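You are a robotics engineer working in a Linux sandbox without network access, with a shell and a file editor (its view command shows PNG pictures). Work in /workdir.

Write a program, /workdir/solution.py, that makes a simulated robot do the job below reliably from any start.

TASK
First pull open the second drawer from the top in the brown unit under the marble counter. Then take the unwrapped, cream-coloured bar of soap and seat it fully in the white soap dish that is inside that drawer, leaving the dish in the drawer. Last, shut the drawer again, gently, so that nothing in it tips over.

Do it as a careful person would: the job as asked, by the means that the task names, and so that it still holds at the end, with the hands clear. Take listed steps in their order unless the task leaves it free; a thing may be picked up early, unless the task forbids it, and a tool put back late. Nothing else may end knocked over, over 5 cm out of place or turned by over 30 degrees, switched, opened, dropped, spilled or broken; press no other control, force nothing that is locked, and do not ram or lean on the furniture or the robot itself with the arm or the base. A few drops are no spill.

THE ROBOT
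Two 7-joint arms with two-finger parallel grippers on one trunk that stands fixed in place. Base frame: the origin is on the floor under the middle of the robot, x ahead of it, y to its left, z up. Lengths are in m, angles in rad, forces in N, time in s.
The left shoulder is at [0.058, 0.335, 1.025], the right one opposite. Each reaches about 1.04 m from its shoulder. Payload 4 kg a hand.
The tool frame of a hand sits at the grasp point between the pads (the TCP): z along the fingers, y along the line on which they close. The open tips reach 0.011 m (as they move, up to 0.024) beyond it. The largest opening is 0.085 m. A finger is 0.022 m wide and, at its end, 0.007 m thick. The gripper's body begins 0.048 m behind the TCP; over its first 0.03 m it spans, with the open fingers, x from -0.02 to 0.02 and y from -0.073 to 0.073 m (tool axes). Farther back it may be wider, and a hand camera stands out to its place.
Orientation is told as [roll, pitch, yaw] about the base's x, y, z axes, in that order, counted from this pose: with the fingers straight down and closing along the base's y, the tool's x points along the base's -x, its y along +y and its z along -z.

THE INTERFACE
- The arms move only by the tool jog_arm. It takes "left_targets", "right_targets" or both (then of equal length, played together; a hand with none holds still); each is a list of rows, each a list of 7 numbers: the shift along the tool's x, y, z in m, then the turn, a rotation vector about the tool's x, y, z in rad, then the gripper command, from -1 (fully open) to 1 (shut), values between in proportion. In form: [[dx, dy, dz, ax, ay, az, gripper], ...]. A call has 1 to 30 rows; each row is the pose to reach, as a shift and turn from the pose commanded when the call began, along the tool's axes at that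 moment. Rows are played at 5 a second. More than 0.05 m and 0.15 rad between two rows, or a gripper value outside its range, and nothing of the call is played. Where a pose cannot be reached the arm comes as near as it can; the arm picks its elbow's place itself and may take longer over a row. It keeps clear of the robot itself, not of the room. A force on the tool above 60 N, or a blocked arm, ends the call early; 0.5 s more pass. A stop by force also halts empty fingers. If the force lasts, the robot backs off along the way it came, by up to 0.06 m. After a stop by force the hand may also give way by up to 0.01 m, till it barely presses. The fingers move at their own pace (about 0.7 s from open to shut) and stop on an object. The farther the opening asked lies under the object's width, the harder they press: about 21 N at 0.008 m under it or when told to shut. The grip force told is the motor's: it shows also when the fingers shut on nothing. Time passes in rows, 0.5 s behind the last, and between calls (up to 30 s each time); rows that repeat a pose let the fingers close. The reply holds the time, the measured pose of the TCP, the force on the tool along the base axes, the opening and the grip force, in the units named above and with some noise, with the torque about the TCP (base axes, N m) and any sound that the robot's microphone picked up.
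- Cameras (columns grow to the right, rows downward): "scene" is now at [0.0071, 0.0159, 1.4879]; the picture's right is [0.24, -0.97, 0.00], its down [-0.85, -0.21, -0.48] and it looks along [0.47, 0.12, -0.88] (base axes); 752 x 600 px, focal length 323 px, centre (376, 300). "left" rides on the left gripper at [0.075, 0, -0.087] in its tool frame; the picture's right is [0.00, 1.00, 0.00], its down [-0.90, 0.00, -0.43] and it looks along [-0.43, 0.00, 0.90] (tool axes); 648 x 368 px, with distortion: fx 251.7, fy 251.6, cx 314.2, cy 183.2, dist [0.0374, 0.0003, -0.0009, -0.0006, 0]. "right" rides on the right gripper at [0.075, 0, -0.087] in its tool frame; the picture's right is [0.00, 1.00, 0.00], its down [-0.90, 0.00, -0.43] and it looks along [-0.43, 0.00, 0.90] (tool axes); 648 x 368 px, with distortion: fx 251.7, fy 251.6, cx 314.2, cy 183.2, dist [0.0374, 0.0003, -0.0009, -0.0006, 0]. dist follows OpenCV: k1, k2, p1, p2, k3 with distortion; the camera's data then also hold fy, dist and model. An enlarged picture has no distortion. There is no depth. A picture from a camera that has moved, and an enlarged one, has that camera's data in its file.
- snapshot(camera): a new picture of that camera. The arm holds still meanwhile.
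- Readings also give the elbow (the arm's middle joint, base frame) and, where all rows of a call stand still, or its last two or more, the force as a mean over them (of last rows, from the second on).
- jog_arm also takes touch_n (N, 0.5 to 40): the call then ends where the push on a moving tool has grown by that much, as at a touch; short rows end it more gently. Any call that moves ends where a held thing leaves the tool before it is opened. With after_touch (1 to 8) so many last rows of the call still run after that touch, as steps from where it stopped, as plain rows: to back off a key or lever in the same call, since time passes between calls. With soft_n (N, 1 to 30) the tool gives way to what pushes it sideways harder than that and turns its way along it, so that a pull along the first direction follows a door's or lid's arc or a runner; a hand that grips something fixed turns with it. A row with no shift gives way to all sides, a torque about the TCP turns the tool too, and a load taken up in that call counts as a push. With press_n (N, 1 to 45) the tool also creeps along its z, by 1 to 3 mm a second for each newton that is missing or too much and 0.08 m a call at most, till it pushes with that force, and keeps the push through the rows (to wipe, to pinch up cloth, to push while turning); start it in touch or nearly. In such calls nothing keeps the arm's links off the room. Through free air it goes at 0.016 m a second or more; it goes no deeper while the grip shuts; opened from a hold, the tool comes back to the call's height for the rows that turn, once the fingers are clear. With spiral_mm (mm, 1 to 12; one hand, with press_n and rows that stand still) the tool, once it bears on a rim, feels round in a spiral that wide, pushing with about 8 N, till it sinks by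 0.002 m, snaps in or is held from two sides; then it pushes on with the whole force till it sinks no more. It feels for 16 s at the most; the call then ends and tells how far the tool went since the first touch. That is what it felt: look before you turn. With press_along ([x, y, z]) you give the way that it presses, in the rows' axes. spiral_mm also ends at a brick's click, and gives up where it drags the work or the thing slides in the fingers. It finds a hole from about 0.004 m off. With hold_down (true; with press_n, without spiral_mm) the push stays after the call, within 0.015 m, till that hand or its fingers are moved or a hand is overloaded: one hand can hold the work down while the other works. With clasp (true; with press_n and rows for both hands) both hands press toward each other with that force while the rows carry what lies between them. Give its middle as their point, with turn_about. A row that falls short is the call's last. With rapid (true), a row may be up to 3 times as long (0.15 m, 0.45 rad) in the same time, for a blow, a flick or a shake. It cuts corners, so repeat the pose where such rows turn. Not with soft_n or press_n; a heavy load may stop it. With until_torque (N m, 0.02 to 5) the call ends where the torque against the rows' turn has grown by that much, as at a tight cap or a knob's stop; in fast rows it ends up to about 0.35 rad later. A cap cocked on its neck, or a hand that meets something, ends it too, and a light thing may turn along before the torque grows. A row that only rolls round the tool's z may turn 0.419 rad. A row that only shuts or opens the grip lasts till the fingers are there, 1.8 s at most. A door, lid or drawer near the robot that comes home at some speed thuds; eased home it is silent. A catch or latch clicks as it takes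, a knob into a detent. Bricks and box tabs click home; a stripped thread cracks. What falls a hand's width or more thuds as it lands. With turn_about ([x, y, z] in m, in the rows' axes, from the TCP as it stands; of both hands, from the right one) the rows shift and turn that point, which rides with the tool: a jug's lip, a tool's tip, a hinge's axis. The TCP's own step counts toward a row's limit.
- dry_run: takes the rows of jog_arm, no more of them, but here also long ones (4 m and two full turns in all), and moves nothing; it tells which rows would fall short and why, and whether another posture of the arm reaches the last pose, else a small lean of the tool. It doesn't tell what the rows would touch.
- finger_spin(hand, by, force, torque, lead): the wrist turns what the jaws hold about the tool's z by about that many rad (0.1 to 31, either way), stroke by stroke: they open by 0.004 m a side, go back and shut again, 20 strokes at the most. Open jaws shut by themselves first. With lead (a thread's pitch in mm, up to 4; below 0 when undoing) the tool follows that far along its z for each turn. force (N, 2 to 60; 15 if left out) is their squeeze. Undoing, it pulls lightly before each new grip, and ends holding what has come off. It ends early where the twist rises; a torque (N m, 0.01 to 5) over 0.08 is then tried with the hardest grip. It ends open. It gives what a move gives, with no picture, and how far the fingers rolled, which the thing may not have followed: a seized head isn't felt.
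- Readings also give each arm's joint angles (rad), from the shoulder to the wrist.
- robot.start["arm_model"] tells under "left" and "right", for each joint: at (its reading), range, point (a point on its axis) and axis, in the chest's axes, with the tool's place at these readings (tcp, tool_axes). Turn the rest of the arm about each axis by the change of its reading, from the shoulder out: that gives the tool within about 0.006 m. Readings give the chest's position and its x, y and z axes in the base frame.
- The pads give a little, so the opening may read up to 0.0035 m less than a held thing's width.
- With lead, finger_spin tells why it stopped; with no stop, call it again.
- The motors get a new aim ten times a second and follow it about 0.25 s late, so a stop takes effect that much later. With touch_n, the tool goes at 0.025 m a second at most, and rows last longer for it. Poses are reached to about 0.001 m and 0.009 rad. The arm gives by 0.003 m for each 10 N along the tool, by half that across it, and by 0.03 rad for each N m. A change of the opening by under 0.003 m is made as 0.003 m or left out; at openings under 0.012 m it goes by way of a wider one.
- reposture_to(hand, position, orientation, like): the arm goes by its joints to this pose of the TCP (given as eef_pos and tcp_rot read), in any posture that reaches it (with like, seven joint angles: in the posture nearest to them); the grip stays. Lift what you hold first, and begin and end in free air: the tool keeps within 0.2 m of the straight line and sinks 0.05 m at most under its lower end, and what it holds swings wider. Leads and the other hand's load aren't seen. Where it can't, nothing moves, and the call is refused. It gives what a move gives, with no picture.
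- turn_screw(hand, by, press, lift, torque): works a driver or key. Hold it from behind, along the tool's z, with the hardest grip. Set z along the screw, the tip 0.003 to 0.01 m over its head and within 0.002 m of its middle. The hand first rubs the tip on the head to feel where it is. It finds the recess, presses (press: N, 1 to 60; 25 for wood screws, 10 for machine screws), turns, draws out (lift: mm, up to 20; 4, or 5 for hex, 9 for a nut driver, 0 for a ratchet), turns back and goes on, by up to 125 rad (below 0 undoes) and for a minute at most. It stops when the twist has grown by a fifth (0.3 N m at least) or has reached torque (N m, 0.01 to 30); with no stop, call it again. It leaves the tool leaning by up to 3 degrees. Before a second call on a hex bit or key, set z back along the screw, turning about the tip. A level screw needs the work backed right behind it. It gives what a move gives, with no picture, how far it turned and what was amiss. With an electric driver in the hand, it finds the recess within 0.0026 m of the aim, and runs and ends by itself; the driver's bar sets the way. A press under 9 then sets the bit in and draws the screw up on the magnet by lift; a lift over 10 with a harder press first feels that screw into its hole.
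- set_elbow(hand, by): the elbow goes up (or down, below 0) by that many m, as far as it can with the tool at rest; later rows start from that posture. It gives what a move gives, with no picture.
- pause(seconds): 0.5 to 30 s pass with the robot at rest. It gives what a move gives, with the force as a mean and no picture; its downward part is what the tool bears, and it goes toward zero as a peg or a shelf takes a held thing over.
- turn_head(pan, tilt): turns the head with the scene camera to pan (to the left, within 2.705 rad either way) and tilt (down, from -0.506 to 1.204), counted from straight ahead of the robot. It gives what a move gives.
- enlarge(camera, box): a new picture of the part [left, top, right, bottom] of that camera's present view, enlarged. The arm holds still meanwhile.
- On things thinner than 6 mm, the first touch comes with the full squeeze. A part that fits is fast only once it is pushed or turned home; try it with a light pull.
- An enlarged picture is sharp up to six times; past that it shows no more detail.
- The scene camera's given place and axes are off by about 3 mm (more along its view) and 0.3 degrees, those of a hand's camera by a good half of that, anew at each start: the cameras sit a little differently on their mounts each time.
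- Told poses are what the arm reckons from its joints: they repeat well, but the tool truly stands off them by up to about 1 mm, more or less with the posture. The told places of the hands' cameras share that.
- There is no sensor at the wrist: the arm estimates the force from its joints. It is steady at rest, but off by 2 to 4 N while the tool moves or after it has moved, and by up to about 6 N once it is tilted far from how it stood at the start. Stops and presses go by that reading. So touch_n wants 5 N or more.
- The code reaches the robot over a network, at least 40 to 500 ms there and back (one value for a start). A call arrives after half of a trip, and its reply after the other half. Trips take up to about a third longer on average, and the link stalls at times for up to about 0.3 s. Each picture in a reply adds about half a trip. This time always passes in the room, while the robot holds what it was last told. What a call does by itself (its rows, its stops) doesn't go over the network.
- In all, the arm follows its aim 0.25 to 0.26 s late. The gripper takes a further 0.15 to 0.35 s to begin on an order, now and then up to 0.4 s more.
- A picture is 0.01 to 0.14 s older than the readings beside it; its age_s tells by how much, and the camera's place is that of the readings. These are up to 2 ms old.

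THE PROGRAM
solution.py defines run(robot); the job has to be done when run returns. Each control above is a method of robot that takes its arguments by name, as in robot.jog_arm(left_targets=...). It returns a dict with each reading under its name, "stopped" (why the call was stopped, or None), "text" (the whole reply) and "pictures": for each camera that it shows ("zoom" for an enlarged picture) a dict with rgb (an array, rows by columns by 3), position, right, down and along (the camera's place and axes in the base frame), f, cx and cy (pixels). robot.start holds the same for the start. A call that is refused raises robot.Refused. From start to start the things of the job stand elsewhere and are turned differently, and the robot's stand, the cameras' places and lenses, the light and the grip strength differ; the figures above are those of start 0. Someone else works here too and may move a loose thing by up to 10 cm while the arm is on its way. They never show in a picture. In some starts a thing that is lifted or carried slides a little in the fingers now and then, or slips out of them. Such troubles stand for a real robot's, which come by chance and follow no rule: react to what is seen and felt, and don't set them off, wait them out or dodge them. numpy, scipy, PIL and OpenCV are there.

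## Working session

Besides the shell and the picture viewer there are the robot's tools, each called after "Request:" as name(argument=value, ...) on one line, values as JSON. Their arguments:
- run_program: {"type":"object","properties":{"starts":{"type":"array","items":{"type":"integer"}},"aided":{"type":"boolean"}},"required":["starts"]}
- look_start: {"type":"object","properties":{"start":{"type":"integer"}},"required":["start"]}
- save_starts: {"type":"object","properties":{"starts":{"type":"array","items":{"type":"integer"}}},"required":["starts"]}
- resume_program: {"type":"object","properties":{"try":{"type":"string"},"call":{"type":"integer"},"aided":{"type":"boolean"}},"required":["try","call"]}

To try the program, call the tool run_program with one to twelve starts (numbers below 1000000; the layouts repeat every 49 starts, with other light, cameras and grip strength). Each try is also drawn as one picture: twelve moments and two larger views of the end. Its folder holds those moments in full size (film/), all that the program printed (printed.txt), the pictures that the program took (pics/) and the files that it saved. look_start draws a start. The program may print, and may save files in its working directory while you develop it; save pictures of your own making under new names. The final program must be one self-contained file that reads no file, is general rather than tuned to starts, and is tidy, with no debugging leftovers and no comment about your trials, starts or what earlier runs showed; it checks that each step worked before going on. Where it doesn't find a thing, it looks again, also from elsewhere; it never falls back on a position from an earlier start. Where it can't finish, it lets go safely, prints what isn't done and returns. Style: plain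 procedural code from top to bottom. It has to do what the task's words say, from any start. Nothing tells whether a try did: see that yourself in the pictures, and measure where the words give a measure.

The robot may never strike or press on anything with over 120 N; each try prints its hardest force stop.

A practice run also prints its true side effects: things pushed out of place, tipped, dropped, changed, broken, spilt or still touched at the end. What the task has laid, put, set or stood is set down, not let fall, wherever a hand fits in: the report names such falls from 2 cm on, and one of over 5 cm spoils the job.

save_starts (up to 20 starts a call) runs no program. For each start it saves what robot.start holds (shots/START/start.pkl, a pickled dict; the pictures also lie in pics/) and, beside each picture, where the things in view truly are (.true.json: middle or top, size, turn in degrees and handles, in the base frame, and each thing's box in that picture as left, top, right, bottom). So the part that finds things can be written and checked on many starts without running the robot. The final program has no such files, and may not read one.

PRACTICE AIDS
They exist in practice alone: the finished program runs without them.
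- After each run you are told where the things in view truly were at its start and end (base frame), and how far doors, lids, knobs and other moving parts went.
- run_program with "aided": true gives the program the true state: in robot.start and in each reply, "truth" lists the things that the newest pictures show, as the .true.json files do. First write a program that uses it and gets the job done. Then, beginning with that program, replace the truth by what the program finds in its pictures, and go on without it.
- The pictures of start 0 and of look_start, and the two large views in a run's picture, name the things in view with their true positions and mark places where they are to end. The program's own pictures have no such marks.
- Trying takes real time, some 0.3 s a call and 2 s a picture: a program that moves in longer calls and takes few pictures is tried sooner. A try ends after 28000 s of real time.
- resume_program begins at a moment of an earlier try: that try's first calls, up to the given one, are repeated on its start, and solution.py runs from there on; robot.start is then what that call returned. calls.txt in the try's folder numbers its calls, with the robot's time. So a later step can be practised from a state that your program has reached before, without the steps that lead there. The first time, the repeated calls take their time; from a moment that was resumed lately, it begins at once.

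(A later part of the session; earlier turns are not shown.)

View /workdir/pics/t_a.jpg

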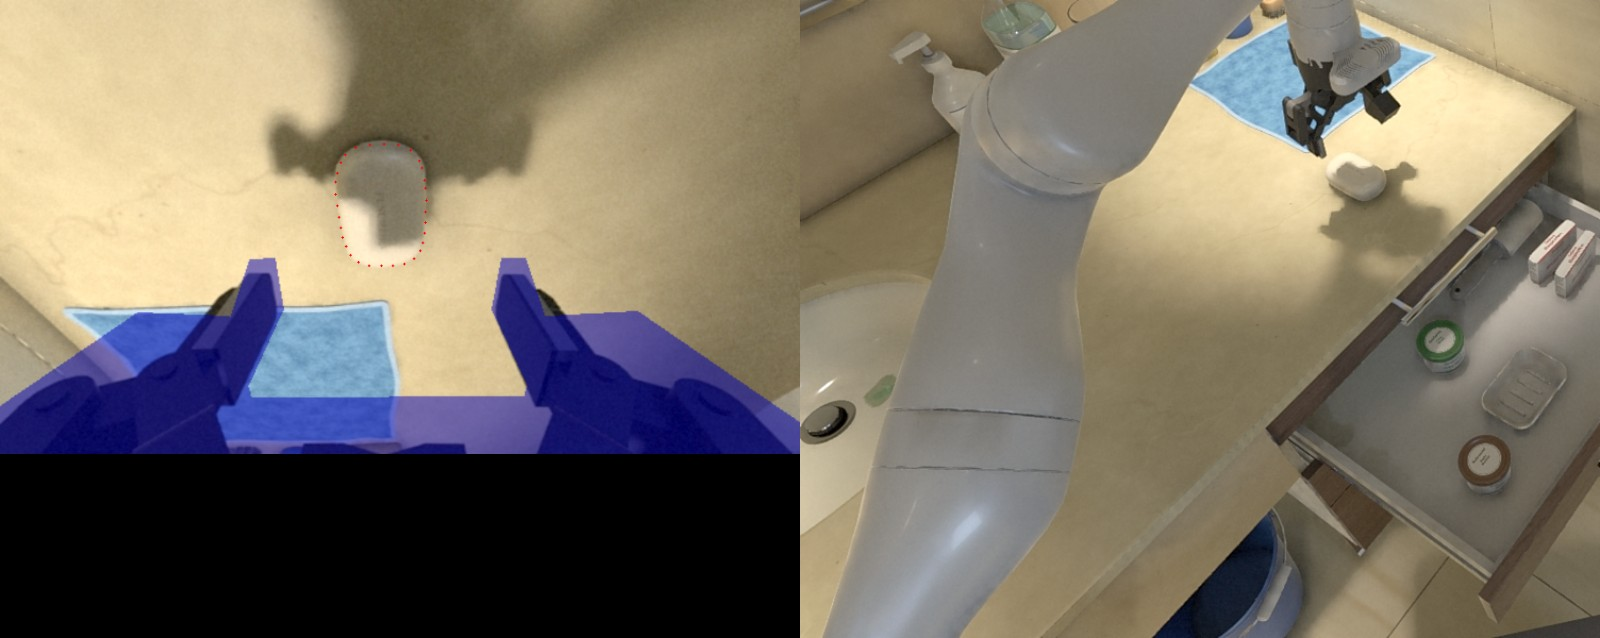

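```bash
cd /workdir && ls && wc -l src/*.py && cat mk.sh && cat src/a_head.py && cat src/b_motion.py
```

```text
data.py
ex1.py
ex2.py
ex3.py
ex_common.py
final.py
kin.py
lib.py
mk.sh
mont.py
notes.py
pics
runs
shots
showlog.py
solution.py
src
start0
t_cal.py
t_dish.py
t_edge.py
t_front.py
t_handle.py
t_handle2.py
t_head.py
t_seat.py
t_soap.py
t_unit.py
tools_list.py
util.py
   99 src/a_head.py
  274 src/b_motion.py
   33 src/c_truth.py
  368 src/c_vision.py
  302 src/d_task.py
   59 src/z_dev.py
 1135 total
#!/bin/bash
cd /workdir; cat src/a_head.py <(echo) src/b_motion.py src/c_vision.py src/d_task.py > final.py
cat final.py "$@" > solution.py; python3 -c "import ast;ast.parse(open('solution.py').read())"; python3 -m pyflakes solution.py 2>/dev/null
"""Open the second vanity drawer, seat the bar of soap in the dish inside it, and shut the drawer.

Places on the furniture are told in the unit's frame: its origin is on the floor under the middle of
the shut drawers' handles, and its axes point inward, to the left and up. Where that frame, the soap
and the dish are is found in the pictures. The state of a run is passed round as `job`.
"""
from itertools import product
from types import SimpleNamespace

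import cv2
import numpy as np
from scipy.spatial.transform import Rotation

UP = np.array([0.0, 0.0, 1.0])
FINGERS_DOWN = np.diag([-1.0, 1.0, -1.0])
HANDS = ("right", "left")
OTHER = {"right": "left", "left": "right"}

# Sizes of the furniture and of the things, in m. An edge is told as (inward, height).
COUNTER_Z = 0.748
BAR_HEIGHTS = (0.667, 0.552, 0.437, 0.325)
BAR_Z = BAR_HEIGHTS[1]
BAR_LENGTH, BAR_RADIUS = 0.205, 0.006
FRONT_SETBACK, FRONT_MIDDLE, HALF_WIDTH = 0.033, 0.046, 0.31
DRAWER_FLOOR_Z, DRAWER_TOP_Z = 0.53, 0.608
COUNTER_EDGE, FRONT_TOP_EDGE, FRONT_LOW_EDGE = (-0.007, 0.737), (0.055, DRAWER_TOP_Z), (0.036, 0.497)
SOAP_SIZE, SOAP_ROUNDING = np.array([0.087, 0.057, 0.03]), (0.62, 0.55)
DISH_SIZE, DISH_CORNER, RIM_WIDTH = np.array([0.125, 0.09]), 0.026, 0.003
SEAT_Z, RIM_Z = 0.54, 0.553

# How much lighter, bluer and redder the soap is than what lies round it, and how much that may vary.
TINT_ON_COUNTER = np.array([(0.15, 0.15, -0.035), (0.45, 0.07, 0.045)])
TINT_IN_DRAWER = np.array([(0.3, -0.08, 0.015), (0.3, 0.055, 0.045)])

# What the arms keep off, as (low corner, high corner): the room in the unit's frame, the robot in its own.
ROOM_BOXES = [
    ((-0.008, -0.4, 0.72), (0.8, 1.1, COUNTER_Z)),    # counter
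    ((FRONT_SETBACK, -0.4, 0.0), (0.8, 1.1, 0.72)),   # unit and apron
    ((-0.006, -0.1, 0.661), (0.04, 0.1, 0.673)),      # top handle
    ((0.48, -0.4, 0.0), (0.8, 1.1, 1.1)),             # bottles and tap
    ((0.64, -0.4, 0.0), (2.0, 2.0, 3.0)),             # back wall
    ((-3.0, -3.0, 0.0), (2.0, -0.303, 3.0)),          # side wall
    ((-3.0, -3.0, -1.0), (2.0, 3.0, 0.47)),           # all that is lower than the work
    ((-0.25, 0.7, 0.0), (0.8, 1.6, 0.8)),             # towel ring and tray
]
ROBOT_BOXES = [((-0.3, -0.47, 0.0), (0.15, 0.47, 0.92)), ((-0.12, -0.08, 0.0), (0.08, 0.08, 1.65))]

# The arm as balls: shares of the upper arm and of the forearm with radii, then the hand in tool axes.
UPPER_ARM_BALLS = np.array([(0.35, 0.055), (0.68, 0.055), (1.0, 0.068)])
FOREARM_BALLS = np.array([(0.33, 0.05), (0.66, 0.048), (1.0, 0.055)])
HAND_BALLS = np.array([
    (0, 0, -0.25, 0.045), (0, 0, -0.19, 0.042), (0, 0, -0.13, 0.04), (-0.042, 0, -0.103, 0.02),
    (0.055, 0.025, -0.152, 0.028), (0.055, -0.025, -0.152, 0.028), (0.08, 0, -0.097, 0.02),
    (0, 0.048, -0.072, 0.016), (0, -0.048, -0.072, 0.016)])

OPEN_GAP, NARROW_GAP, FRONT_GAP, BAR_GAP, SHUT_GAP = 0.085, 0.069, 0.042, 0.032, 0.0
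GRIP_BACKSET = 0.014
FULL_OPENING = 0.35
TRAVEL_MARGIN, WORK_MARGIN, JOINT_MARGIN = 0.025, 0.008, 0.2


class Trouble(Exception):
    """A step that did not work."""


# ---------------------------------------------------------------- geometry

def turn(vector):
    return Rotation.from_rotvec(vector).as_matrix()


def rotation_vector(matrix):
    return Rotation.from_matrix(matrix).as_rotvec()


def yawed(angle):
    return turn(UP * angle)


def half_turn_wrap(angle):
    """The least turn that has the same effect on a thing with two like ends."""
    return (angle + np.pi / 2) % np.pi - np.pi / 2


def to_unit(job, points):
    return (np.asarray(points) - job.origin) @ yawed(job.heading)


def from_unit(job, points):
    return np.asarray(points) @ yawed(job.heading).T + job.origin


def box_distance(points, boxes):
    """Signed distance from each point to the nearest box."""
    low, high = np.array(boxes).transpose(1, 0, 2)
    out = np.maximum(low - points[..., None, :], points[..., None, :] - high)
    return (np.linalg.norm(np.maximum(out, 0), axis=-1) + np.minimum(out.max(-1), 0)).min(-1)


# ---------------------------------------------------------------- arm model and planning

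def arm_model(start, hand):
    told = start["arm_model"][hand]
    chest, chest_axes = np.array(start["chest position"]), np.array(start["chest axes"])
    axes = np.array(told["axis"]) @ chest_axes
    axes /= np.linalg.norm(axes, axis=1, keepdims=True)
    low, high = np.array(told["range"]).T
    return SimpleNamespace(
        at=np.array(told["at"]), low=low, high=high, axes=axes,
        cross=np.array([np.cross(np.eye(3), axis) for axis in axes]),
        points=np.array(told["point"]) @ chest_axes + chest,
        tcp=np.array(told["tcp"]) @ chest_axes + chest, rot=(np.array(told["tool_axes"]) @ chest_axes).T)


def forward(arm, postures):
    """Tool place, tool axes, joint places and joint axes for each posture."""
    rot, shift = np.tile(np.eye(3), (len(postures), 1, 1)), np.zeros((len(postures), 3))
    points, axes = [], []
    for point, axis, cross, angle in zip(arm.points, arm.axes, arm.cross, (postures - arm.at).T):
        points.append(rot @ point + shift)
        axes.append(rot @ axis)
        angle = angle[:, None, None]
        rot = rot @ (np.eye(3) + np.sin(angle) * cross + (1 - np.cos(angle)) * (cross @ cross))
        shift = points[-1] - rot @ point
    return rot @ arm.tcp + shift, rot @ arm.rot, np.stack(points, 1), np.stack(axes, 1)


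def inverse(arm, postures, pos, rot, rounds):
    """Bring the postures to the tool poses by the least joint motion; also tell which got there."""
    for _ in range(rounds):
        tcp, tool, points, axes = forward(arm, postures)
        error = np.hstack([pos - tcp, 0.3 * rotation_vector(rot @ tool.transpose(0, 2, 1))])
        effect = np.concatenate([np.cross(axes, tcp[:, None] - points), 0.3 * axes], 2)
        damped = effect.transpose(0, 2, 1) @ effect + 1e-4 * np.eye(6)
        step = (effect @ np.linalg.solve(damped, error[..., None]))[..., 0]
        step /= np.maximum(1, np.abs(step).max(1, keepdims=True) / 0.5)
        postures = np.clip(postures + step, arm.low + JOINT_MARGIN, arm.high - JOINT_MARGIN)
    return postures, np.linalg.norm(error, axis=1) < 0.001


def joints(job, hand):
    return np.array(job.reading[hand + "_joint angles"])


def arm_balls(job, hand, postures, fingers=True):
    """Centres and radii of balls that cover the arm in each posture."""
    tcp, rot, points, _ = forward(job.arms[hand], postures)
    shoulder, elbow, wrist = points[:, None, 1], points[:, None, 3], points[:, None, 5]
    on_hand = HAND_BALLS
    if fingers:
        y = job.gap[hand] / 2
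        on_hand = np.vstack([on_hand, [(0, side * (y + 0.003), 0.011, 0.013) for side in (1, -1)],
                             [(0, side * (y + 0.015), -0.035, 0.018) for side in (1, -1)]])
    centres = np.concatenate([shoulder + UPPER_ARM_BALLS[:, :1] * (elbow - shoulder),
                              elbow + FOREARM_BALLS[:, :1] * (wrist - elbow),
                              tcp[:, None] + on_hand[:, :3] @ rot.transpose(0, 2, 1)], 1)
    return centres, np.concatenate([UPPER_ARM_BALLS[:, 1], FOREARM_BALLS[:, 1], on_hand[:, 3]])


def ball_distance(centres, radii, others, other_radii):
    apart = np.linalg.norm(centres[:, :, None] - others, axis=-1)
    return (apart - radii[:, None] - other_radii).min((1, 2))


def clearance(job, hand, postures, opening, fingers):
    """Least distance of the arm from the room, the drawer, the robot's body and its own upper arm."""
    centres, radii = arm_balls(job, hand, postures, fingers)
    drawer = [((FRONT_SETBACK - opening, -HALF_WIDTH, 0.47), (0.1, HALF_WIDTH, DRAWER_TOP_Z)),
              ((-opening - BAR_RADIUS, -0.1, BAR_Z - BAR_RADIUS), (0.1, 0.1, BAR_Z + BAR_RADIUS))]
    apart = np.minimum(box_distance(to_unit(job, centres), ROOM_BOXES + drawer), box_distance(centres, ROBOT_BOXES))
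    own = np.linalg.norm(centres[:, 7:] - centres[:, :1], axis=-1) - radii[7:] - radii[0]
    return np.minimum((apart - radii).min(1), own.min(1))


def travel_clearance(job, hand, postures):
    """Clearance in free air: the fingers, the other arm and what lies on the counter count as well."""
    centres, radii = arm_balls(job, hand, postures)
    others, other_radii = arm_balls(job, OTHER[hand], joints(job, OTHER[hand])[None])
    loose = [((0.0, -HALF_WIDTH, COUNTER_Z), (0.8, 1.1, COUNTER_Z + SOAP_SIZE[2]))]
    return np.min([clearance(job, hand, postures, job.opening, True),
                   ball_distance(centres, radii, others[0], other_radii + 0.02),
                   (box_distance(to_unit(job, centres), loose) - radii).min(1)], axis=0)


def joint_length(steps):
    return np.linalg.norm(steps * [2, 2, 1.5, 1.5, 1, 1, 0.5], axis=-1)


def find_way(job, hand, goal):
    """Postures that lead to the goal by straight, free joint moves, or None."""
    arm, start = job.arms[hand], joints(job, hand)
    margin = min(TRAVEL_MARGIN, travel_clearance(job, hand, np.array([start, goal])).min() - 0.003)

    def free(a, b):
        a, b = np.broadcast_arrays(np.atleast_2d(a), np.atleast_2d(b))
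        good = np.ones(len(a), bool)
        for shares in np.linspace(0, 1, 81)[1:].reshape(8, 10).T:
            if good.any():
                path = a[good, None] + shares[:, None] * (b - a)[good, None]
                good[good] = (travel_clearance(job, hand, path.reshape(-1, 7)) > margin).reshape(-1, 8).all(1)
        return good

    if free(start, goal)[0]:
        return [goal]
    for spread in (0.2, 0.4, 0.7, 1.0, 1.4):
        via = start + job.rng.uniform(0, 1, (400, 1)) * (goal - start) + job.rng.normal(0, spread, (400, 7))
        via = np.clip(via, arm.low + JOINT_MARGIN, arm.high - JOINT_MARGIN)
        first, last = free(start, via), free(via, goal)
        if (first & last).any():
            via = via[first & last]
            return [via[np.argmin(joint_length(via - start) + joint_length(goal - via))], goal]
        if first.any() and last.any():
            a, b = np.array(list(product(via[first], via[last]))).transpose(1, 0, 2)
            shortest = np.argsort(joint_length(a - start) + joint_length(b - a) + joint_length(goal - b))[:300]
            for k in shortest[free(a[shortest], b[shortest])]:
                return [a[k], b[k], goal]
    return None


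def plan(job, hand, options, seeds=30):
    """Ways to do a piece of work with one hand, the best first.

    Each option has a cost and a chain of (place, axes, drawer's opening) that the tool runs along in
    straight lines. It begins and ends in free air. A plan adds the posture to begin in, and the postures
    that the arm then passes through. The first of the seed postures is the present one.
    """
    arm, now = job.arms[hand], joints(job, hand)
    pos, rot, opening = (np.array([[link[k] for link in o.chain] for o in options]) for k in range(3))
    stretch = np.linalg.norm(pos - 0.309 * rot[..., 2] - arm.points[1], axis=-1).max(1)
    which = np.repeat(np.flatnonzero(stretch < 0.73), seeds)
    if not len(which):
        return []
    guess = job.rng.uniform([-1.6, 0, -1.8, 0.4, -3, -2, -3], [1.6, 1.9, 1.8, 2.3, 3, 2, 3], (len(which), 7))
    guess[::seeds] = now
    postures, good = inverse(arm, guess, pos[which, 0], rot[which, 0], 30)
    good &= clearance(job, hand, postures, opening[0, 0], True) > TRAVEL_MARGIN - 0.005
    which, trail, least = which[good], postures[good, None], np.full(good.sum(), 0.05)
    for k in range(pos.shape[1] - 1):
        shift, swing = pos[:, k + 1] - pos[:, k], rotation_vector(rot[:, k + 1] @ rot[:, k].transpose(0, 2, 1))
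        steps = int(max(np.linalg.norm(shift, axis=1).max() / 0.025, np.linalg.norm(swing, axis=1).max() / 0.12)) + 1
        for share in np.arange(1, steps + 1) / steps:
            if not len(which):
                return []
            postures, good = inverse(arm, trail[:, -1], pos[which, k] + share * shift[which],
                                     turn(share * swing[which]) @ rot[which, k], 3)
            slid = opening[0, k] + share * (opening[0, k + 1] - opening[0, k])
            least = np.minimum(least, clearance(job, hand, postures, slid, False))
            good &= (least > WORK_MARGIN) & (np.abs(postures - trail[:, -1]).max(1) < 0.35)
            which, least, trail = which[good], least[good], np.concatenate([trail, postures[:, None]], 1)[good]
    if not len(which):
        return []
    slack = np.minimum(trail - arm.low, arm.high - trail).min((1, 2))
    cost = (np.array([o.cost for o in options])[which] + 0.15 * joint_length(trail[:, 0] - now)
            - 30 * least - 5 * np.minimum(slack, 0.5))
    good = (slack > JOINT_MARGIN + 0.01) & (clearance(job, hand, trail[:, -1], opening[0, -1], True) > 0.015)
    return [SimpleNamespace(**{**vars(options[which[k]]), "cost": cost[k], "hand": hand, "trail": trail[k]})
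            for k in np.argsort(cost) if good[k]][:12]


def plan_either_hand(job, options):
    return sorted((p for hand in HANDS for p in plan(job, hand, options)), key=lambda p: p.cost)


# ---------------------------------------------------------------- moving

def tool_pose(job, hand):
    rot = Rotation.from_euler("xyz", job.reading[hand + "_tcp_rot"]).as_matrix() @ FINGERS_DOWN
    return np.array(job.reading[hand + "_eef_pos"]), rot


def finger_gap(job, hand):
    return job.reading[hand + "_finger_gap"]


def grip_command(job, hand):
    return float(np.clip(1 - 2 * job.gap[hand] / OPEN_GAP, -1, 1))


def jog(job, hand, shift, swing, step, **settings):
    """Shift and turn the tool in its own axes, in one call. Tell whether it got all the way."""
    count = int(np.clip(np.ceil(max(np.linalg.norm(shift) / step, np.linalg.norm(swing) / 0.12)), 1, 30))
    rows = [[*(np.r_[shift, swing] * k / count).tolist(), grip_command(job, hand)] for k in range(1, count + 1)]
    job.reading = job.robot.jog_arm(**{hand + "_targets": rows}, **settings)
    return not job.reading["stopped"] and not any("out of reach" in key for key in job.reading)


def glide(job, hand, pos, rot, step=0.03, **settings):
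    """Move the tool in a straight line to a pose. Tell whether it got there."""
    now, tool = tool_pose(job, hand)
    return jog(job, hand, (pos - now) @ tool, rotation_vector(tool.T @ rot), step, **settings)


def set_fingers(job, hand, gap):
    job.gap[hand] = gap
    job.reading = job.robot.jog_arm(**{hand + "_targets": [[0, 0, 0, 0, 0, 0, grip_command(job, hand)]] * 4})


def hops(arm, start, goal):
    """Split a joint move into hops over each of which the tool stays near a straight line."""
    for count in range(1, 9):
        path = np.linspace(start, goal, 8 * count + 1)
        tcp = forward(arm, path)[0]
        legs = [tcp[k:k + 9] for k in range(0, 8 * count, 8)]
        if all(np.linalg.norm(leg - np.linspace(leg[0], leg[-1], 9), axis=1).max() < 0.1
               and leg[:, 2].min() > leg[[0, -1], 2].min() - 0.025 for leg in legs):
            break
    return path[8::8]


def travel(job, hand, goal):
    """Take the arm through free air into a posture. Tell whether it got there."""
    arm, way = job.arms[hand], find_way(job, hand, goal)
    if way is None:
        return False
    for stop in way:
        for posture in hops(arm, joints(job, hand), stop):
            (pos,), (rot,), _, _ = forward(arm, posture[None])
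            angles = Rotation.from_matrix(rot @ FINGERS_DOWN).as_euler("xyz")
            try:
                job.reading = job.robot.reposture_to(hand=hand, position=pos.tolist(), orientation=angles.tolist(),
                                                     like=posture.tolist())
            except job.robot.Refused:
                return False
            if job.reading["stopped"] or joint_length(joints(job, hand) - posture) > 0.5:
                return False
    return True


def make_way(job, hand, centres, radii):
    """Move an arm out of these balls, if it is in them, by as little as will do."""
    arm, now = job.arms[hand], joints(job, hand)
    if ball_distance(*arm_balls(job, hand, now[None]), centres, radii)[0] > 0:
        return True
    for spread in (0.15, 0.3, 0.45, 0.6, 0.9):
        postures = np.clip(now + job.rng.normal(0, spread, (1500, 7)) * [1, 1, 1, 1, 0.5, 0.5, 0],
                           arm.low + 2 * JOINT_MARGIN, arm.high - 2 * JOINT_MARGIN)
        postures = postures[travel_clearance(job, hand, postures) > 1.6 * TRAVEL_MARGIN]
        postures = postures[np.argsort(joint_length(postures - now))]
        postures = [p for p in postures if ball_distance(*arm_balls(job, hand, p[None]), centres, radii)[0] > 0.015]
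        if any(travel(job, hand, posture) for posture in postures[:3]):
            return True
    return False


def clear_view(job, points):
    """Move both arms out of the scene camera's lines of sight to these points."""
    lines = np.linspace(job.scene.eye, np.array(points), 16)[2:].reshape(-1, 3)
    for hand in HANDS:
        make_way(job, hand, lines, np.full(len(lines), 0.02))


def can_follow(job, hand, chain):
    """Ask the robot whether it can run along a chain from its present posture."""
    now, tool = tool_pose(job, hand)
    rows = [[*((pos - now) @ tool).tolist(), *rotation_vector(tool.T @ rot).tolist(), grip_command(job, hand)]
            for pos, rot, _ in chain]
    return not any("fall short" in key for key in job.robot.dry_run(**{hand + "_targets": rows}))


def begin(job, plans):
    """Take up the first plan that the robot can carry out: the other arm makes way, this one gets ready."""
    for chosen in plans[:8]:
        hand = chosen.hand
        centres, radii = arm_balls(job, hand, np.vstack([chosen.trail[::3], chosen.trail[-1]]))
        if not make_way(job, OTHER[hand], centres.reshape(-1, 3), np.tile(radii, len(centres)) + 0.06):
            continue
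        if job.gap[hand] != chosen.gap:
            set_fingers(job, hand, chosen.gap)
        if travel(job, hand, chosen.trail[0]) and can_follow(job, hand, chosen.chain):
            return chosen
    return None
```

```bash
cd /workdir && cat src/c_vision.py
```

```text
# ---------------------------------------------------------------- pictures

def make_view(picture):
    """A picture as logarithmic lightness, blueness and redness, so that contrasts don't depend on the light."""
    red, green, blue = np.log(picture["rgb"].astype(np.float32) + 4).transpose(2, 0, 1)
    return SimpleNamespace(
        colour=np.dstack([(red + green + blue) / 3, blue - (red + green) / 2, red - green]),
        hidden=np.zeros(red.shape, np.uint8), eye=np.array(picture["position"]),
        axes=np.column_stack([picture["right"], picture["down"], picture["along"]]),
        focal=np.array([picture["f"], picture.get("fy", picture["f"])]),
        centre=np.array([picture["cx"], picture["cy"]]), dist=picture.get("dist", np.zeros(5)))


def project(view, points):
    x, y, depth = np.moveaxis((points - view.eye) @ view.axes, -1, 0)
    x, y = (np.clip(c / np.maximum(depth, 1e-3), -3, 3) for c in (x, y))
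    k1, k2, p1, p2, k3 = view.dist
    r2 = x * x + y * y
    radial = 1 + r2 * (k1 + r2 * (k2 + r2 * k3))
    return np.stack([x * radial + 2 * p1 * x * y + p2 * (r2 + 2 * x * x),
                     y * radial + 2 * p2 * x * y + p1 * (r2 + 2 * y * y)], -1) * view.focal + view.centre


def smoothed(view, near, blur):
    """The view blurred by so many metres as seen at a place; what is hidden has no value."""
    sigma = blur * view.focal[0] / np.linalg.norm(near - view.eye)
    image = cv2.GaussianBlur(view.colour, (0, 0), max(sigma, 0.5))
    image[view.hidden > 0] = np.nan
    return image


def sample(view, image, points):
    return cv2.remap(image, project(view, points).astype(np.float32), None, cv2.INTER_LINEAR,
                     borderValue=(np.nan,) * 3)


def hide(view, points):
    cv2.fillConvexPoly(view.hidden, cv2.convexHull(np.int32(np.round(project(view, points)))), 1)


def hand_view(job, hand):
    """A new picture from a hand's camera, with the fingers masked out."""
    view = make_view(job.robot.snapshot(camera=hand)["pictures"][hand])
    pos, rot = tool_pose(job, hand)
    y = finger_gap(job, hand) / 2
    tip = 0.026 - 6.5 * y * y
    for side in (1, -1):
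        pad = [(x, side * (y + dy), z) for x in (-0.012, 0.012) for dy, z in ((0, tip), (0.009, tip), (0, tip - 0.04))]
        links = [(x, side * dy, z) for x in (-0.015, 0.018) for dy, z in (
            (y - 0.002, tip - 0.038), (y + 0.022, tip - 0.036), (0.06 + y / 3, -0.062), (y / 2, -0.055))]
        for part in (pad, links):
            hide(view, pos + np.array(part) @ rot.T)
    hide(view, pos + np.array([(x, y, -0.046) for x in (-0.02, 0.018) for y in (-0.03, 0.03)]) @ rot.T)
    return view


def turn_head(job, pan, tilt):
    job.reading = job.robot.turn_head(pan=float(pan), tilt=float(np.clip(tilt, 0, 1.2)))
    job.scene = make_view(job.robot.snapshot(camera="scene")["pictures"]["scene"])


def scene_view(job, points):
    """A new picture from the head, enlarged round these places, with the arms masked out."""
    size = job.scene.hidden.shape[::-1]
    pixels = project(job.scene, points)
    if pixels.min() < 0 or (pixels > size).any():
        ahead = points.mean(0) - job.scene.eye
        turn_head(job, np.arctan2(ahead[1], ahead[0]), np.arctan2(-ahead[2], np.hypot(*ahead[:2])))
        pixels = project(job.scene, points)
    box = np.clip([pixels.min(0) - 15, pixels.max(0) + 15], 0, size).astype(int).ravel()
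    view = make_view(job.robot.enlarge(camera="scene", box=box.tolist())["pictures"]["zoom"])
    ring = turn(np.outer(np.linspace(0, 2 * np.pi, 16), view.axes[:, 2])) @ view.axes[:, 0]
    for hand in HANDS:
        (centres,), radii = arm_balls(job, hand, joints(job, hand)[None])
        for centre, radius in zip(centres, radii):
            hide(view, centre + radius * ring)
    return view


def views_of(job, area, height):
    """Views of a level area, one after the other: from the head, with the arms out of the way, from a hand."""
    spots = from_unit(job, list(product(np.linspace(*area[:2], 3), np.linspace(*area[2:], 5), [height])))
    yield scene_view(job, spots)
    for part in (spots[[5, 6, 7, 2, 11]], spots[[7, 8, 9, 3, 13]]):
        clear_view(job, part)
        yield scene_view(job, spots)
    for spot in spots[[6, 8]]:
        above = np.r_[spot[:2], max(height, COUNTER_Z - 0.1) + 0.2]
        options = [SimpleNamespace(chain=[(above, yawed(yaw) @ FINGERS_DOWN, job.opening)], gap=OPEN_GAP, cost=0)
                   for yaw in np.linspace(0, 2 * np.pi, 6, endpoint=False)]
        chosen = begin(job, plan_either_hand(job, options))
        if chosen:
            yield hand_view(job, chosen.hand)


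# ---------------------------------------------------------------- shapes and fitting them to pictures
#
# A shape gives, for an eye's place in the thing's own frame, pairs of points just inside and just outside
# its outlines. Its judge turns the colour steps over those pairs into marks of at most 1.

def round_outline(corners, count):
    """Evenly spaced points on a closed line."""
    closed = np.vstack([corners, corners[:1]])
    run = np.r_[0, np.cumsum(np.linalg.norm(np.diff(closed, axis=0), axis=1))]
    at = np.linspace(0, run[-1], count, endpoint=False)
    return np.column_stack([np.interp(at, run, column) for column in closed.T])


def soap_surface():
    def power(values, exponent):
        return np.sign(values) * np.abs(values) ** exponent

    around, above = np.meshgrid(np.linspace(0, 2 * np.pi, 64, endpoint=False), np.linspace(-1.5, 1.5, 17))
    girth = power(np.cos(above), SOAP_ROUNDING[1])
    surface = np.dstack([girth * power(np.cos(around), SOAP_ROUNDING[0]),
                         girth * power(np.sin(around), SOAP_ROUNDING[0]), power(np.sin(above), SOAP_ROUNDING[1])])
    return surface.reshape(-1, 3) * SOAP_SIZE / 2


def soap_shape(eye, width):
    surface, sight = soap_surface(), -eye / np.linalg.norm(eye)
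    across = np.linalg.svd(sight[None])[2][1:]
    flat = (surface - eye) @ across.T / ((surface - eye) @ sight)[:, None]
    outline = round_outline(surface[cv2.convexHull(np.float32(flat), returnPoints=False)[:, 0]], 64)
    outward = np.cross(np.roll(outline, 1, 0) - np.roll(outline, -1, 0), outline - eye)
    outward *= (np.sign((outward * outline).sum(1)) / np.linalg.norm(outward, axis=1))[:, None]
    return outline - width * outward, outline + width * outward


def judge_soap(step):
    """Soap differs from what lies behind it in lightness or in hue, but only mildly."""
    light, blue = step[..., 0], step[..., 1]
    return np.tanh(np.hypot(np.maximum(light, -0.5 * light) / 0.15, blue / 0.07)) / (1 + (light / 1.2) ** 2 + blue ** 2)


def dish_shape(eye, width):
    angles = np.linspace(0, 2 * np.pi, 64, endpoint=False) + np.pi / 64
    round_about = np.column_stack([np.cos(angles), np.sin(angles)])
    corners = np.sign(round_about) * (DISH_SIZE / 2 - DISH_CORNER) + (DISH_CORNER - RIM_WIDTH / 2) * round_about
    rim = round_outline(np.column_stack([corners, np.zeros(64)]), 60)
    outward = np.cross(np.roll(rim, -1, 0) - np.roll(rim, 1, 0), UP)
    outward *= (max(width, 0.0015) + RIM_WIDTH / 2) / np.linalg.norm(outward, axis=1, keepdims=True)
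    return np.vstack([rim, rim[::2]]), np.vstack([rim + outward, (rim - outward)[::2]])


def judge_dish(step):
    """The dish's rim is lighter than what lies on either side of it."""
    return np.tanh(step[..., 0] / 0.12)


def edge_pairs(eye, width, inward, height, length, light_side):
    """Pairs across an edge that runs along the unit; it is lighter above (1) or below (-1) as the eye sees it."""
    middle = np.array([inward, 0, height - BAR_Z])
    across = np.cross(middle - eye, [0, 1, 0])
    across *= light_side * width / np.linalg.norm(across)
    line = middle + np.outer(np.linspace(-0.5, 0.5, int(length / 0.012)) * length, [0, 1, 0])
    return np.array([line + across, line - across])


def bar_pairs(eye, width, height):
    """Pairs across the two sides and the two ends of a handle."""
    pairs = []
    for side in (1, -1):
        rim = edge_pairs(eye, BAR_RADIUS, 0, height, 0.9 * BAR_LENGTH, side)
        pairs.append(rim[0] + np.multiply.outer([-1, 1], rim[0] - rim[1]) * width / (2 * BAR_RADIUS))
        end = np.linspace(rim[0, 0], rim[1, 0], 6)[1:-1] * [1, 0, 1]
        pairs.append([end + [0, side * (BAR_LENGTH / 2 + out), 0] for out in (-2 * width, 2 * width)])
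    return np.concatenate(pairs, 1)


def handles_shape(eye, width):
    return np.concatenate([bar_pairs(eye, width, height) for height in BAR_HEIGHTS], 1)


def counter_shape(eye, width):
    return edge_pairs(eye, width, *COUNTER_EDGE, 1.7 * HALF_WIDTH, 1)


def open_front_shape(eye, width):
    return np.concatenate([bar_pairs(eye, width, BAR_Z), edge_pairs(eye, width, *FRONT_TOP_EDGE, HALF_WIDTH, 1),
                           edge_pairs(eye, width, *FRONT_LOW_EDGE, HALF_WIDTH, -1)], 1)


def judge_furniture(step):
    """Handles and surroundings are mostly lighter than the brown wood."""
    return np.tanh(np.maximum(step[..., 0], -0.5 * step[..., 0]) / 0.5)


def fit(job, view, shape, judge, pos, rot, play):
    """Move a shape, by about play (three shifts and three turns in its own axes), to where it fits a view best."""
    pixel = np.linalg.norm(pos - view.eye) / view.focal[0]
    for k, width in enumerate(np.maximum([0.0025, 0.0015, 0.001, 0.0007], 1.4 * pixel)):
        image = smoothed(view, pos, 0.5 * width)
        trials = job.rng.uniform(-1, 1, (1200 if k == 0 else 400, 6)) * play * 0.35 ** k
        trials[0] = 0
        places, turns = pos + trials[:, :3] @ rot.T, rot @ turn(trials[:, 3:])
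        inner, outer = (sample(view, image, places[:, None] + points @ turns.transpose(0, 2, 1))
                        for points in shape((view.eye - pos) @ rot, width))
        marks = judge(inner - outer)
        seen = np.isfinite(marks).mean(1)
        scores = np.nan_to_num(marks).mean(1) / np.maximum(seen, 0.2)
        best = np.argmax(scores * (0.8 + 0.2 * seen))
        pos, rot = places[best], turns[best]
    return SimpleNamespace(pos=pos, rot=rot, yaw=np.arctan2(rot[1, 0], rot[0, 0]), score=scores[best], seen=seen[best])


def peaks(scores, apart, count):
    """Indices of the highest values of a stack of maps, each some cells away from the others."""
    best, found = scores.max(0), []
    for _ in range(count):
        row, column = np.unravel_index(np.argmax(best), best.shape)
        found.append((scores[:, row, column].argmax(), row, column))
        best[max(row - apart, 0):row + apart, max(column - apart, 0):column + apart] = -np.inf
    return found


def search(job, view, shape, judge, area, height, count):
    """Fit a level shape wherever it may lie in an area (inward from, to, left from, to) of the unit's frame."""
    cell, border = 0.003, 28
    inward, left = (np.arange(low - border * cell, high + border * cell, cell) for low, high in (area[:2], area[2:]))
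    grid = from_unit(job, np.stack(np.meshgrid(inward, left, [height], indexing="ij"), -1)[:, :, 0])
    middle = grid.mean((0, 1))
    image = sample(view, smoothed(view, middle, 0.0015), grid)
    sight = (view.eye - middle) @ yawed(job.heading)
    rows, columns = len(inward) - 2 * border, len(left) - 2 * border
    yaws = np.linspace(0, np.pi, 30, endpoint=False)
    scores = np.zeros((len(yaws), rows, columns), np.float32)
    for score, yaw in zip(scores, yaws):
        pairs = np.array(shape(sight @ yawed(yaw), cell))[:, ::2] @ yawed(yaw).T
        cells = np.round((pairs[..., :2] - pairs[..., 2:] * sight[:2] / sight[2]) / cell).astype(int)
        for (a, b), (c, d) in zip(*np.clip(cells + border, 0, 2 * border)):
            score += np.fmax(judge(image[a:a + rows, b:b + columns] - image[c:c + rows, d:d + columns]), 0)
    return [fit(job, view, shape, judge, grid[row + border, column + border], yawed(job.heading + yaws[k]),
                [0.006, 0.006, 0, 0, 0, 0.12]) for k, row, column in peaks(scores, 5, count)]


# ---------------------------------------------------------------- finding things

def likely_handles(view):
    """Likely (place of the second handle, heading) of four light bars, one above the other, in a view."""
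    image, cell = smoothed(view, view.eye + view.axes[:, 2], 0.002), 0.004
    headings, maps, grids = np.radians(np.arange(-100, 101, 2.5)), [], []
    inward, left = np.meshgrid(np.arange(0.25, 1.1, cell), np.arange(-0.9, 0.9, 2.5 * cell), indexing="ij")
    for heading in headings:
        grids.append(np.dstack([inward, left, 0 * left]) @ yawed(heading).T)
        bars = []
        for height in BAR_HEIGHTS:
            level = sample(view, image, grids[-1] + height * UP)[..., 0]
            ridge = level - np.maximum(np.roll(level, 4, 0), np.roll(level, -4, 0))
            ridge = np.nan_to_num(np.tanh(ridge / 0.25))
            bars.append(1.5 * cv2.blur(ridge, (20, 1)) - 0.5 * cv2.blur(np.maximum(ridge, 0), (30, 1)))
        maps.append(np.mean(bars, 0) + 0.5 * np.min(bars, 0))
    return [(grids[k][row, column] + BAR_Z * UP, headings[k]) for k, row, column in peaks(np.array(maps), 8, 4)]


def spot_unit(job):
    """Place the unit's frame by its handles and the counter's edge in the head's picture. Tell whether they show."""
    handles = max((fit(job, job.scene, handles_shape, judge_furniture, pos, yawed(heading), [0.008, 0.02, 0, 0, 0, 0.05])
                   for pos, heading in likely_handles(job.scene)), key=lambda found: found.score * found.seen)
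    edge = fit(job, job.scene, counter_shape, lambda step: np.tanh(step[..., 0]), handles.pos, handles.rot,
               [0.012, 0, 0, 0, 0, 0.04])
    job.origin, job.heading = handles.pos * [1, 1, 0], edge.yaw
    return handles.score * handles.seen > 0.65 and edge.score > 0.35


def find_unit(job):
    if spot_unit(job):
        return
    for hand in HANDS:
        pos, rot = tool_pose(job, hand)
        glide(job, hand, pos + 0.15 * UP, rot, touch_n=12)
    for pan in (0.0, -0.5, 0.5, -1.0, 1.0):
        turn_head(job, pan, 1.0)
        if spot_unit(job):
            return
    raise Trouble("the drawer unit was not found")


def see_handle(job, hand):
    """Correct the unit's place, or else the drawer's opening, with a hand's camera. Tell whether the handle shows."""
    view, rot = hand_view(job, hand), yawed(job.heading)
    pos = from_unit(job, [-job.opening, 0, BAR_Z])
    if job.opening == 0:
        found = fit(job, view, handles_shape, judge_furniture, pos, rot, [0.02, 0.02, 0, 0, 0, 0])
        if found.score > 0.3:
            job.origin = found.pos * [1, 1, 0]
        return found.score > 0.3
    near, far = (fit(job, view, open_front_shape, judge_furniture, pos, rot, [play, 0, 0, 0, 0, 0])
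                 for play in (0.005, 0.08))
    if far.score > near.score + 0.15:
        job.opening = max(-to_unit(job, far.pos)[0], 0.0)
    return far.score > 0.3


def drawer_area(job):
    return 0.08 - job.opening, max(-0.03, 0.15 - job.opening), -0.26, 0.26


def area_round(job, pos, reach):
    inward, left, _ = to_unit(job, pos)
    return inward - reach, inward + reach, left - reach, left + reach


def spot_dish(job, view):
    found = max(search(job, view, dish_shape, judge_dish, drawer_area(job), RIM_Z, 6),
                key=lambda found: found.score * found.seen ** 0.5)
    return found if found.score * found.seen ** 0.5 > 0.4 else None


def find_dish(job):
    for view in views_of(job, drawer_area(job), RIM_Z):
        dish = spot_dish(job, view)
        if dish:
            return dish
    raise Trouble("the soap dish was not found")


def soap_likeness(view, found):
    """How well a fitted outline holds a plain thing of the soap's colour, from 0 to 1."""
    image = smoothed(view, found.pos, 0.0015)
    edge, around = soap_shape((view.eye - found.pos) @ found.rot, 0.012)
    inside, around = (sample(view, image, (found.pos + points @ found.rot.T)[None])[0]
                      for points in (np.vstack([edge * share for share in (1.3, 1, 0.6, 0.2)]), around))
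    inside, around = inside[np.isfinite(inside[:, 0])], around[np.isfinite(around[:, 0])]
    if min(len(inside), len(around)) < 20:
        return 0.0
    tint, spread = TINT_ON_COUNTER if found.pos[2] > COUNTER_Z else TINT_IN_DRAWER
    misfit = np.r_[(np.median(inside, 0) - np.median(around, 0) - tint) / spread, inside[:, 1:].std(0).sum() / 0.12]
    return found.score * found.seen ** 2 * np.exp(-misfit @ misfit / 2)


def spot_soap(job, view, area, height):
    found = max(search(job, view, soap_shape, judge_soap, area, height, 12), key=lambda found: soap_likeness(view, found))
    return found if soap_likeness(view, found) > 0.3 else None


def find_soap(job):
    """Look for the soap on the counter and in the open drawer by turns."""
    places = [(area, floor + SOAP_SIZE[2] / 2, views_of(job, area, floor))
              for area, floor in (((0.0, 0.42, -0.26, 0.55), COUNTER_Z), (drawer_area(job), SEAT_Z))]
    for area, height, views in places * 5:
        view = next(views, None)
        soap = view and spot_soap(job, view, area, height)
        if soap:
            return soap
    raise Trouble("the soap was not found")


def see_load(job, hand, view, tilt):
    """Where the held soap's centre shows in the tool's axes. The soap is then masked out of the view."""
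    pos, rot = tool_pose(job, hand)
    level = rot @ soap_grip(np.zeros(3), 0, tilt)[1].T
    found = fit(job, view, soap_shape, judge_soap, pos + GRIP_BACKSET * rot[:, 2], level, [0.014, 0.004, 0, 0, 0, 0])
    hide(view, found.pos + 1.08 * soap_surface() @ found.rot.T)
    return (found.pos - pos) @ rot


def see_seated(job, hand):
    """Tell whether the hand's camera shows the soap lying square in the middle of the dish."""
    view = hand_view(job, hand)
    dish = spot_dish(job, view)
    soap = dish and spot_soap(job, view, area_round(job, dish.pos, 0.03), SEAT_Z + SOAP_SIZE[2] / 2)
    if not soap:
        return False
    along, across, _ = np.abs((soap.pos - dish.pos) @ dish.rot)
    return along < 0.01 and across < 0.007 and abs(half_turn_wrap(soap.yaw - dish.yaw)) < 0.2
```

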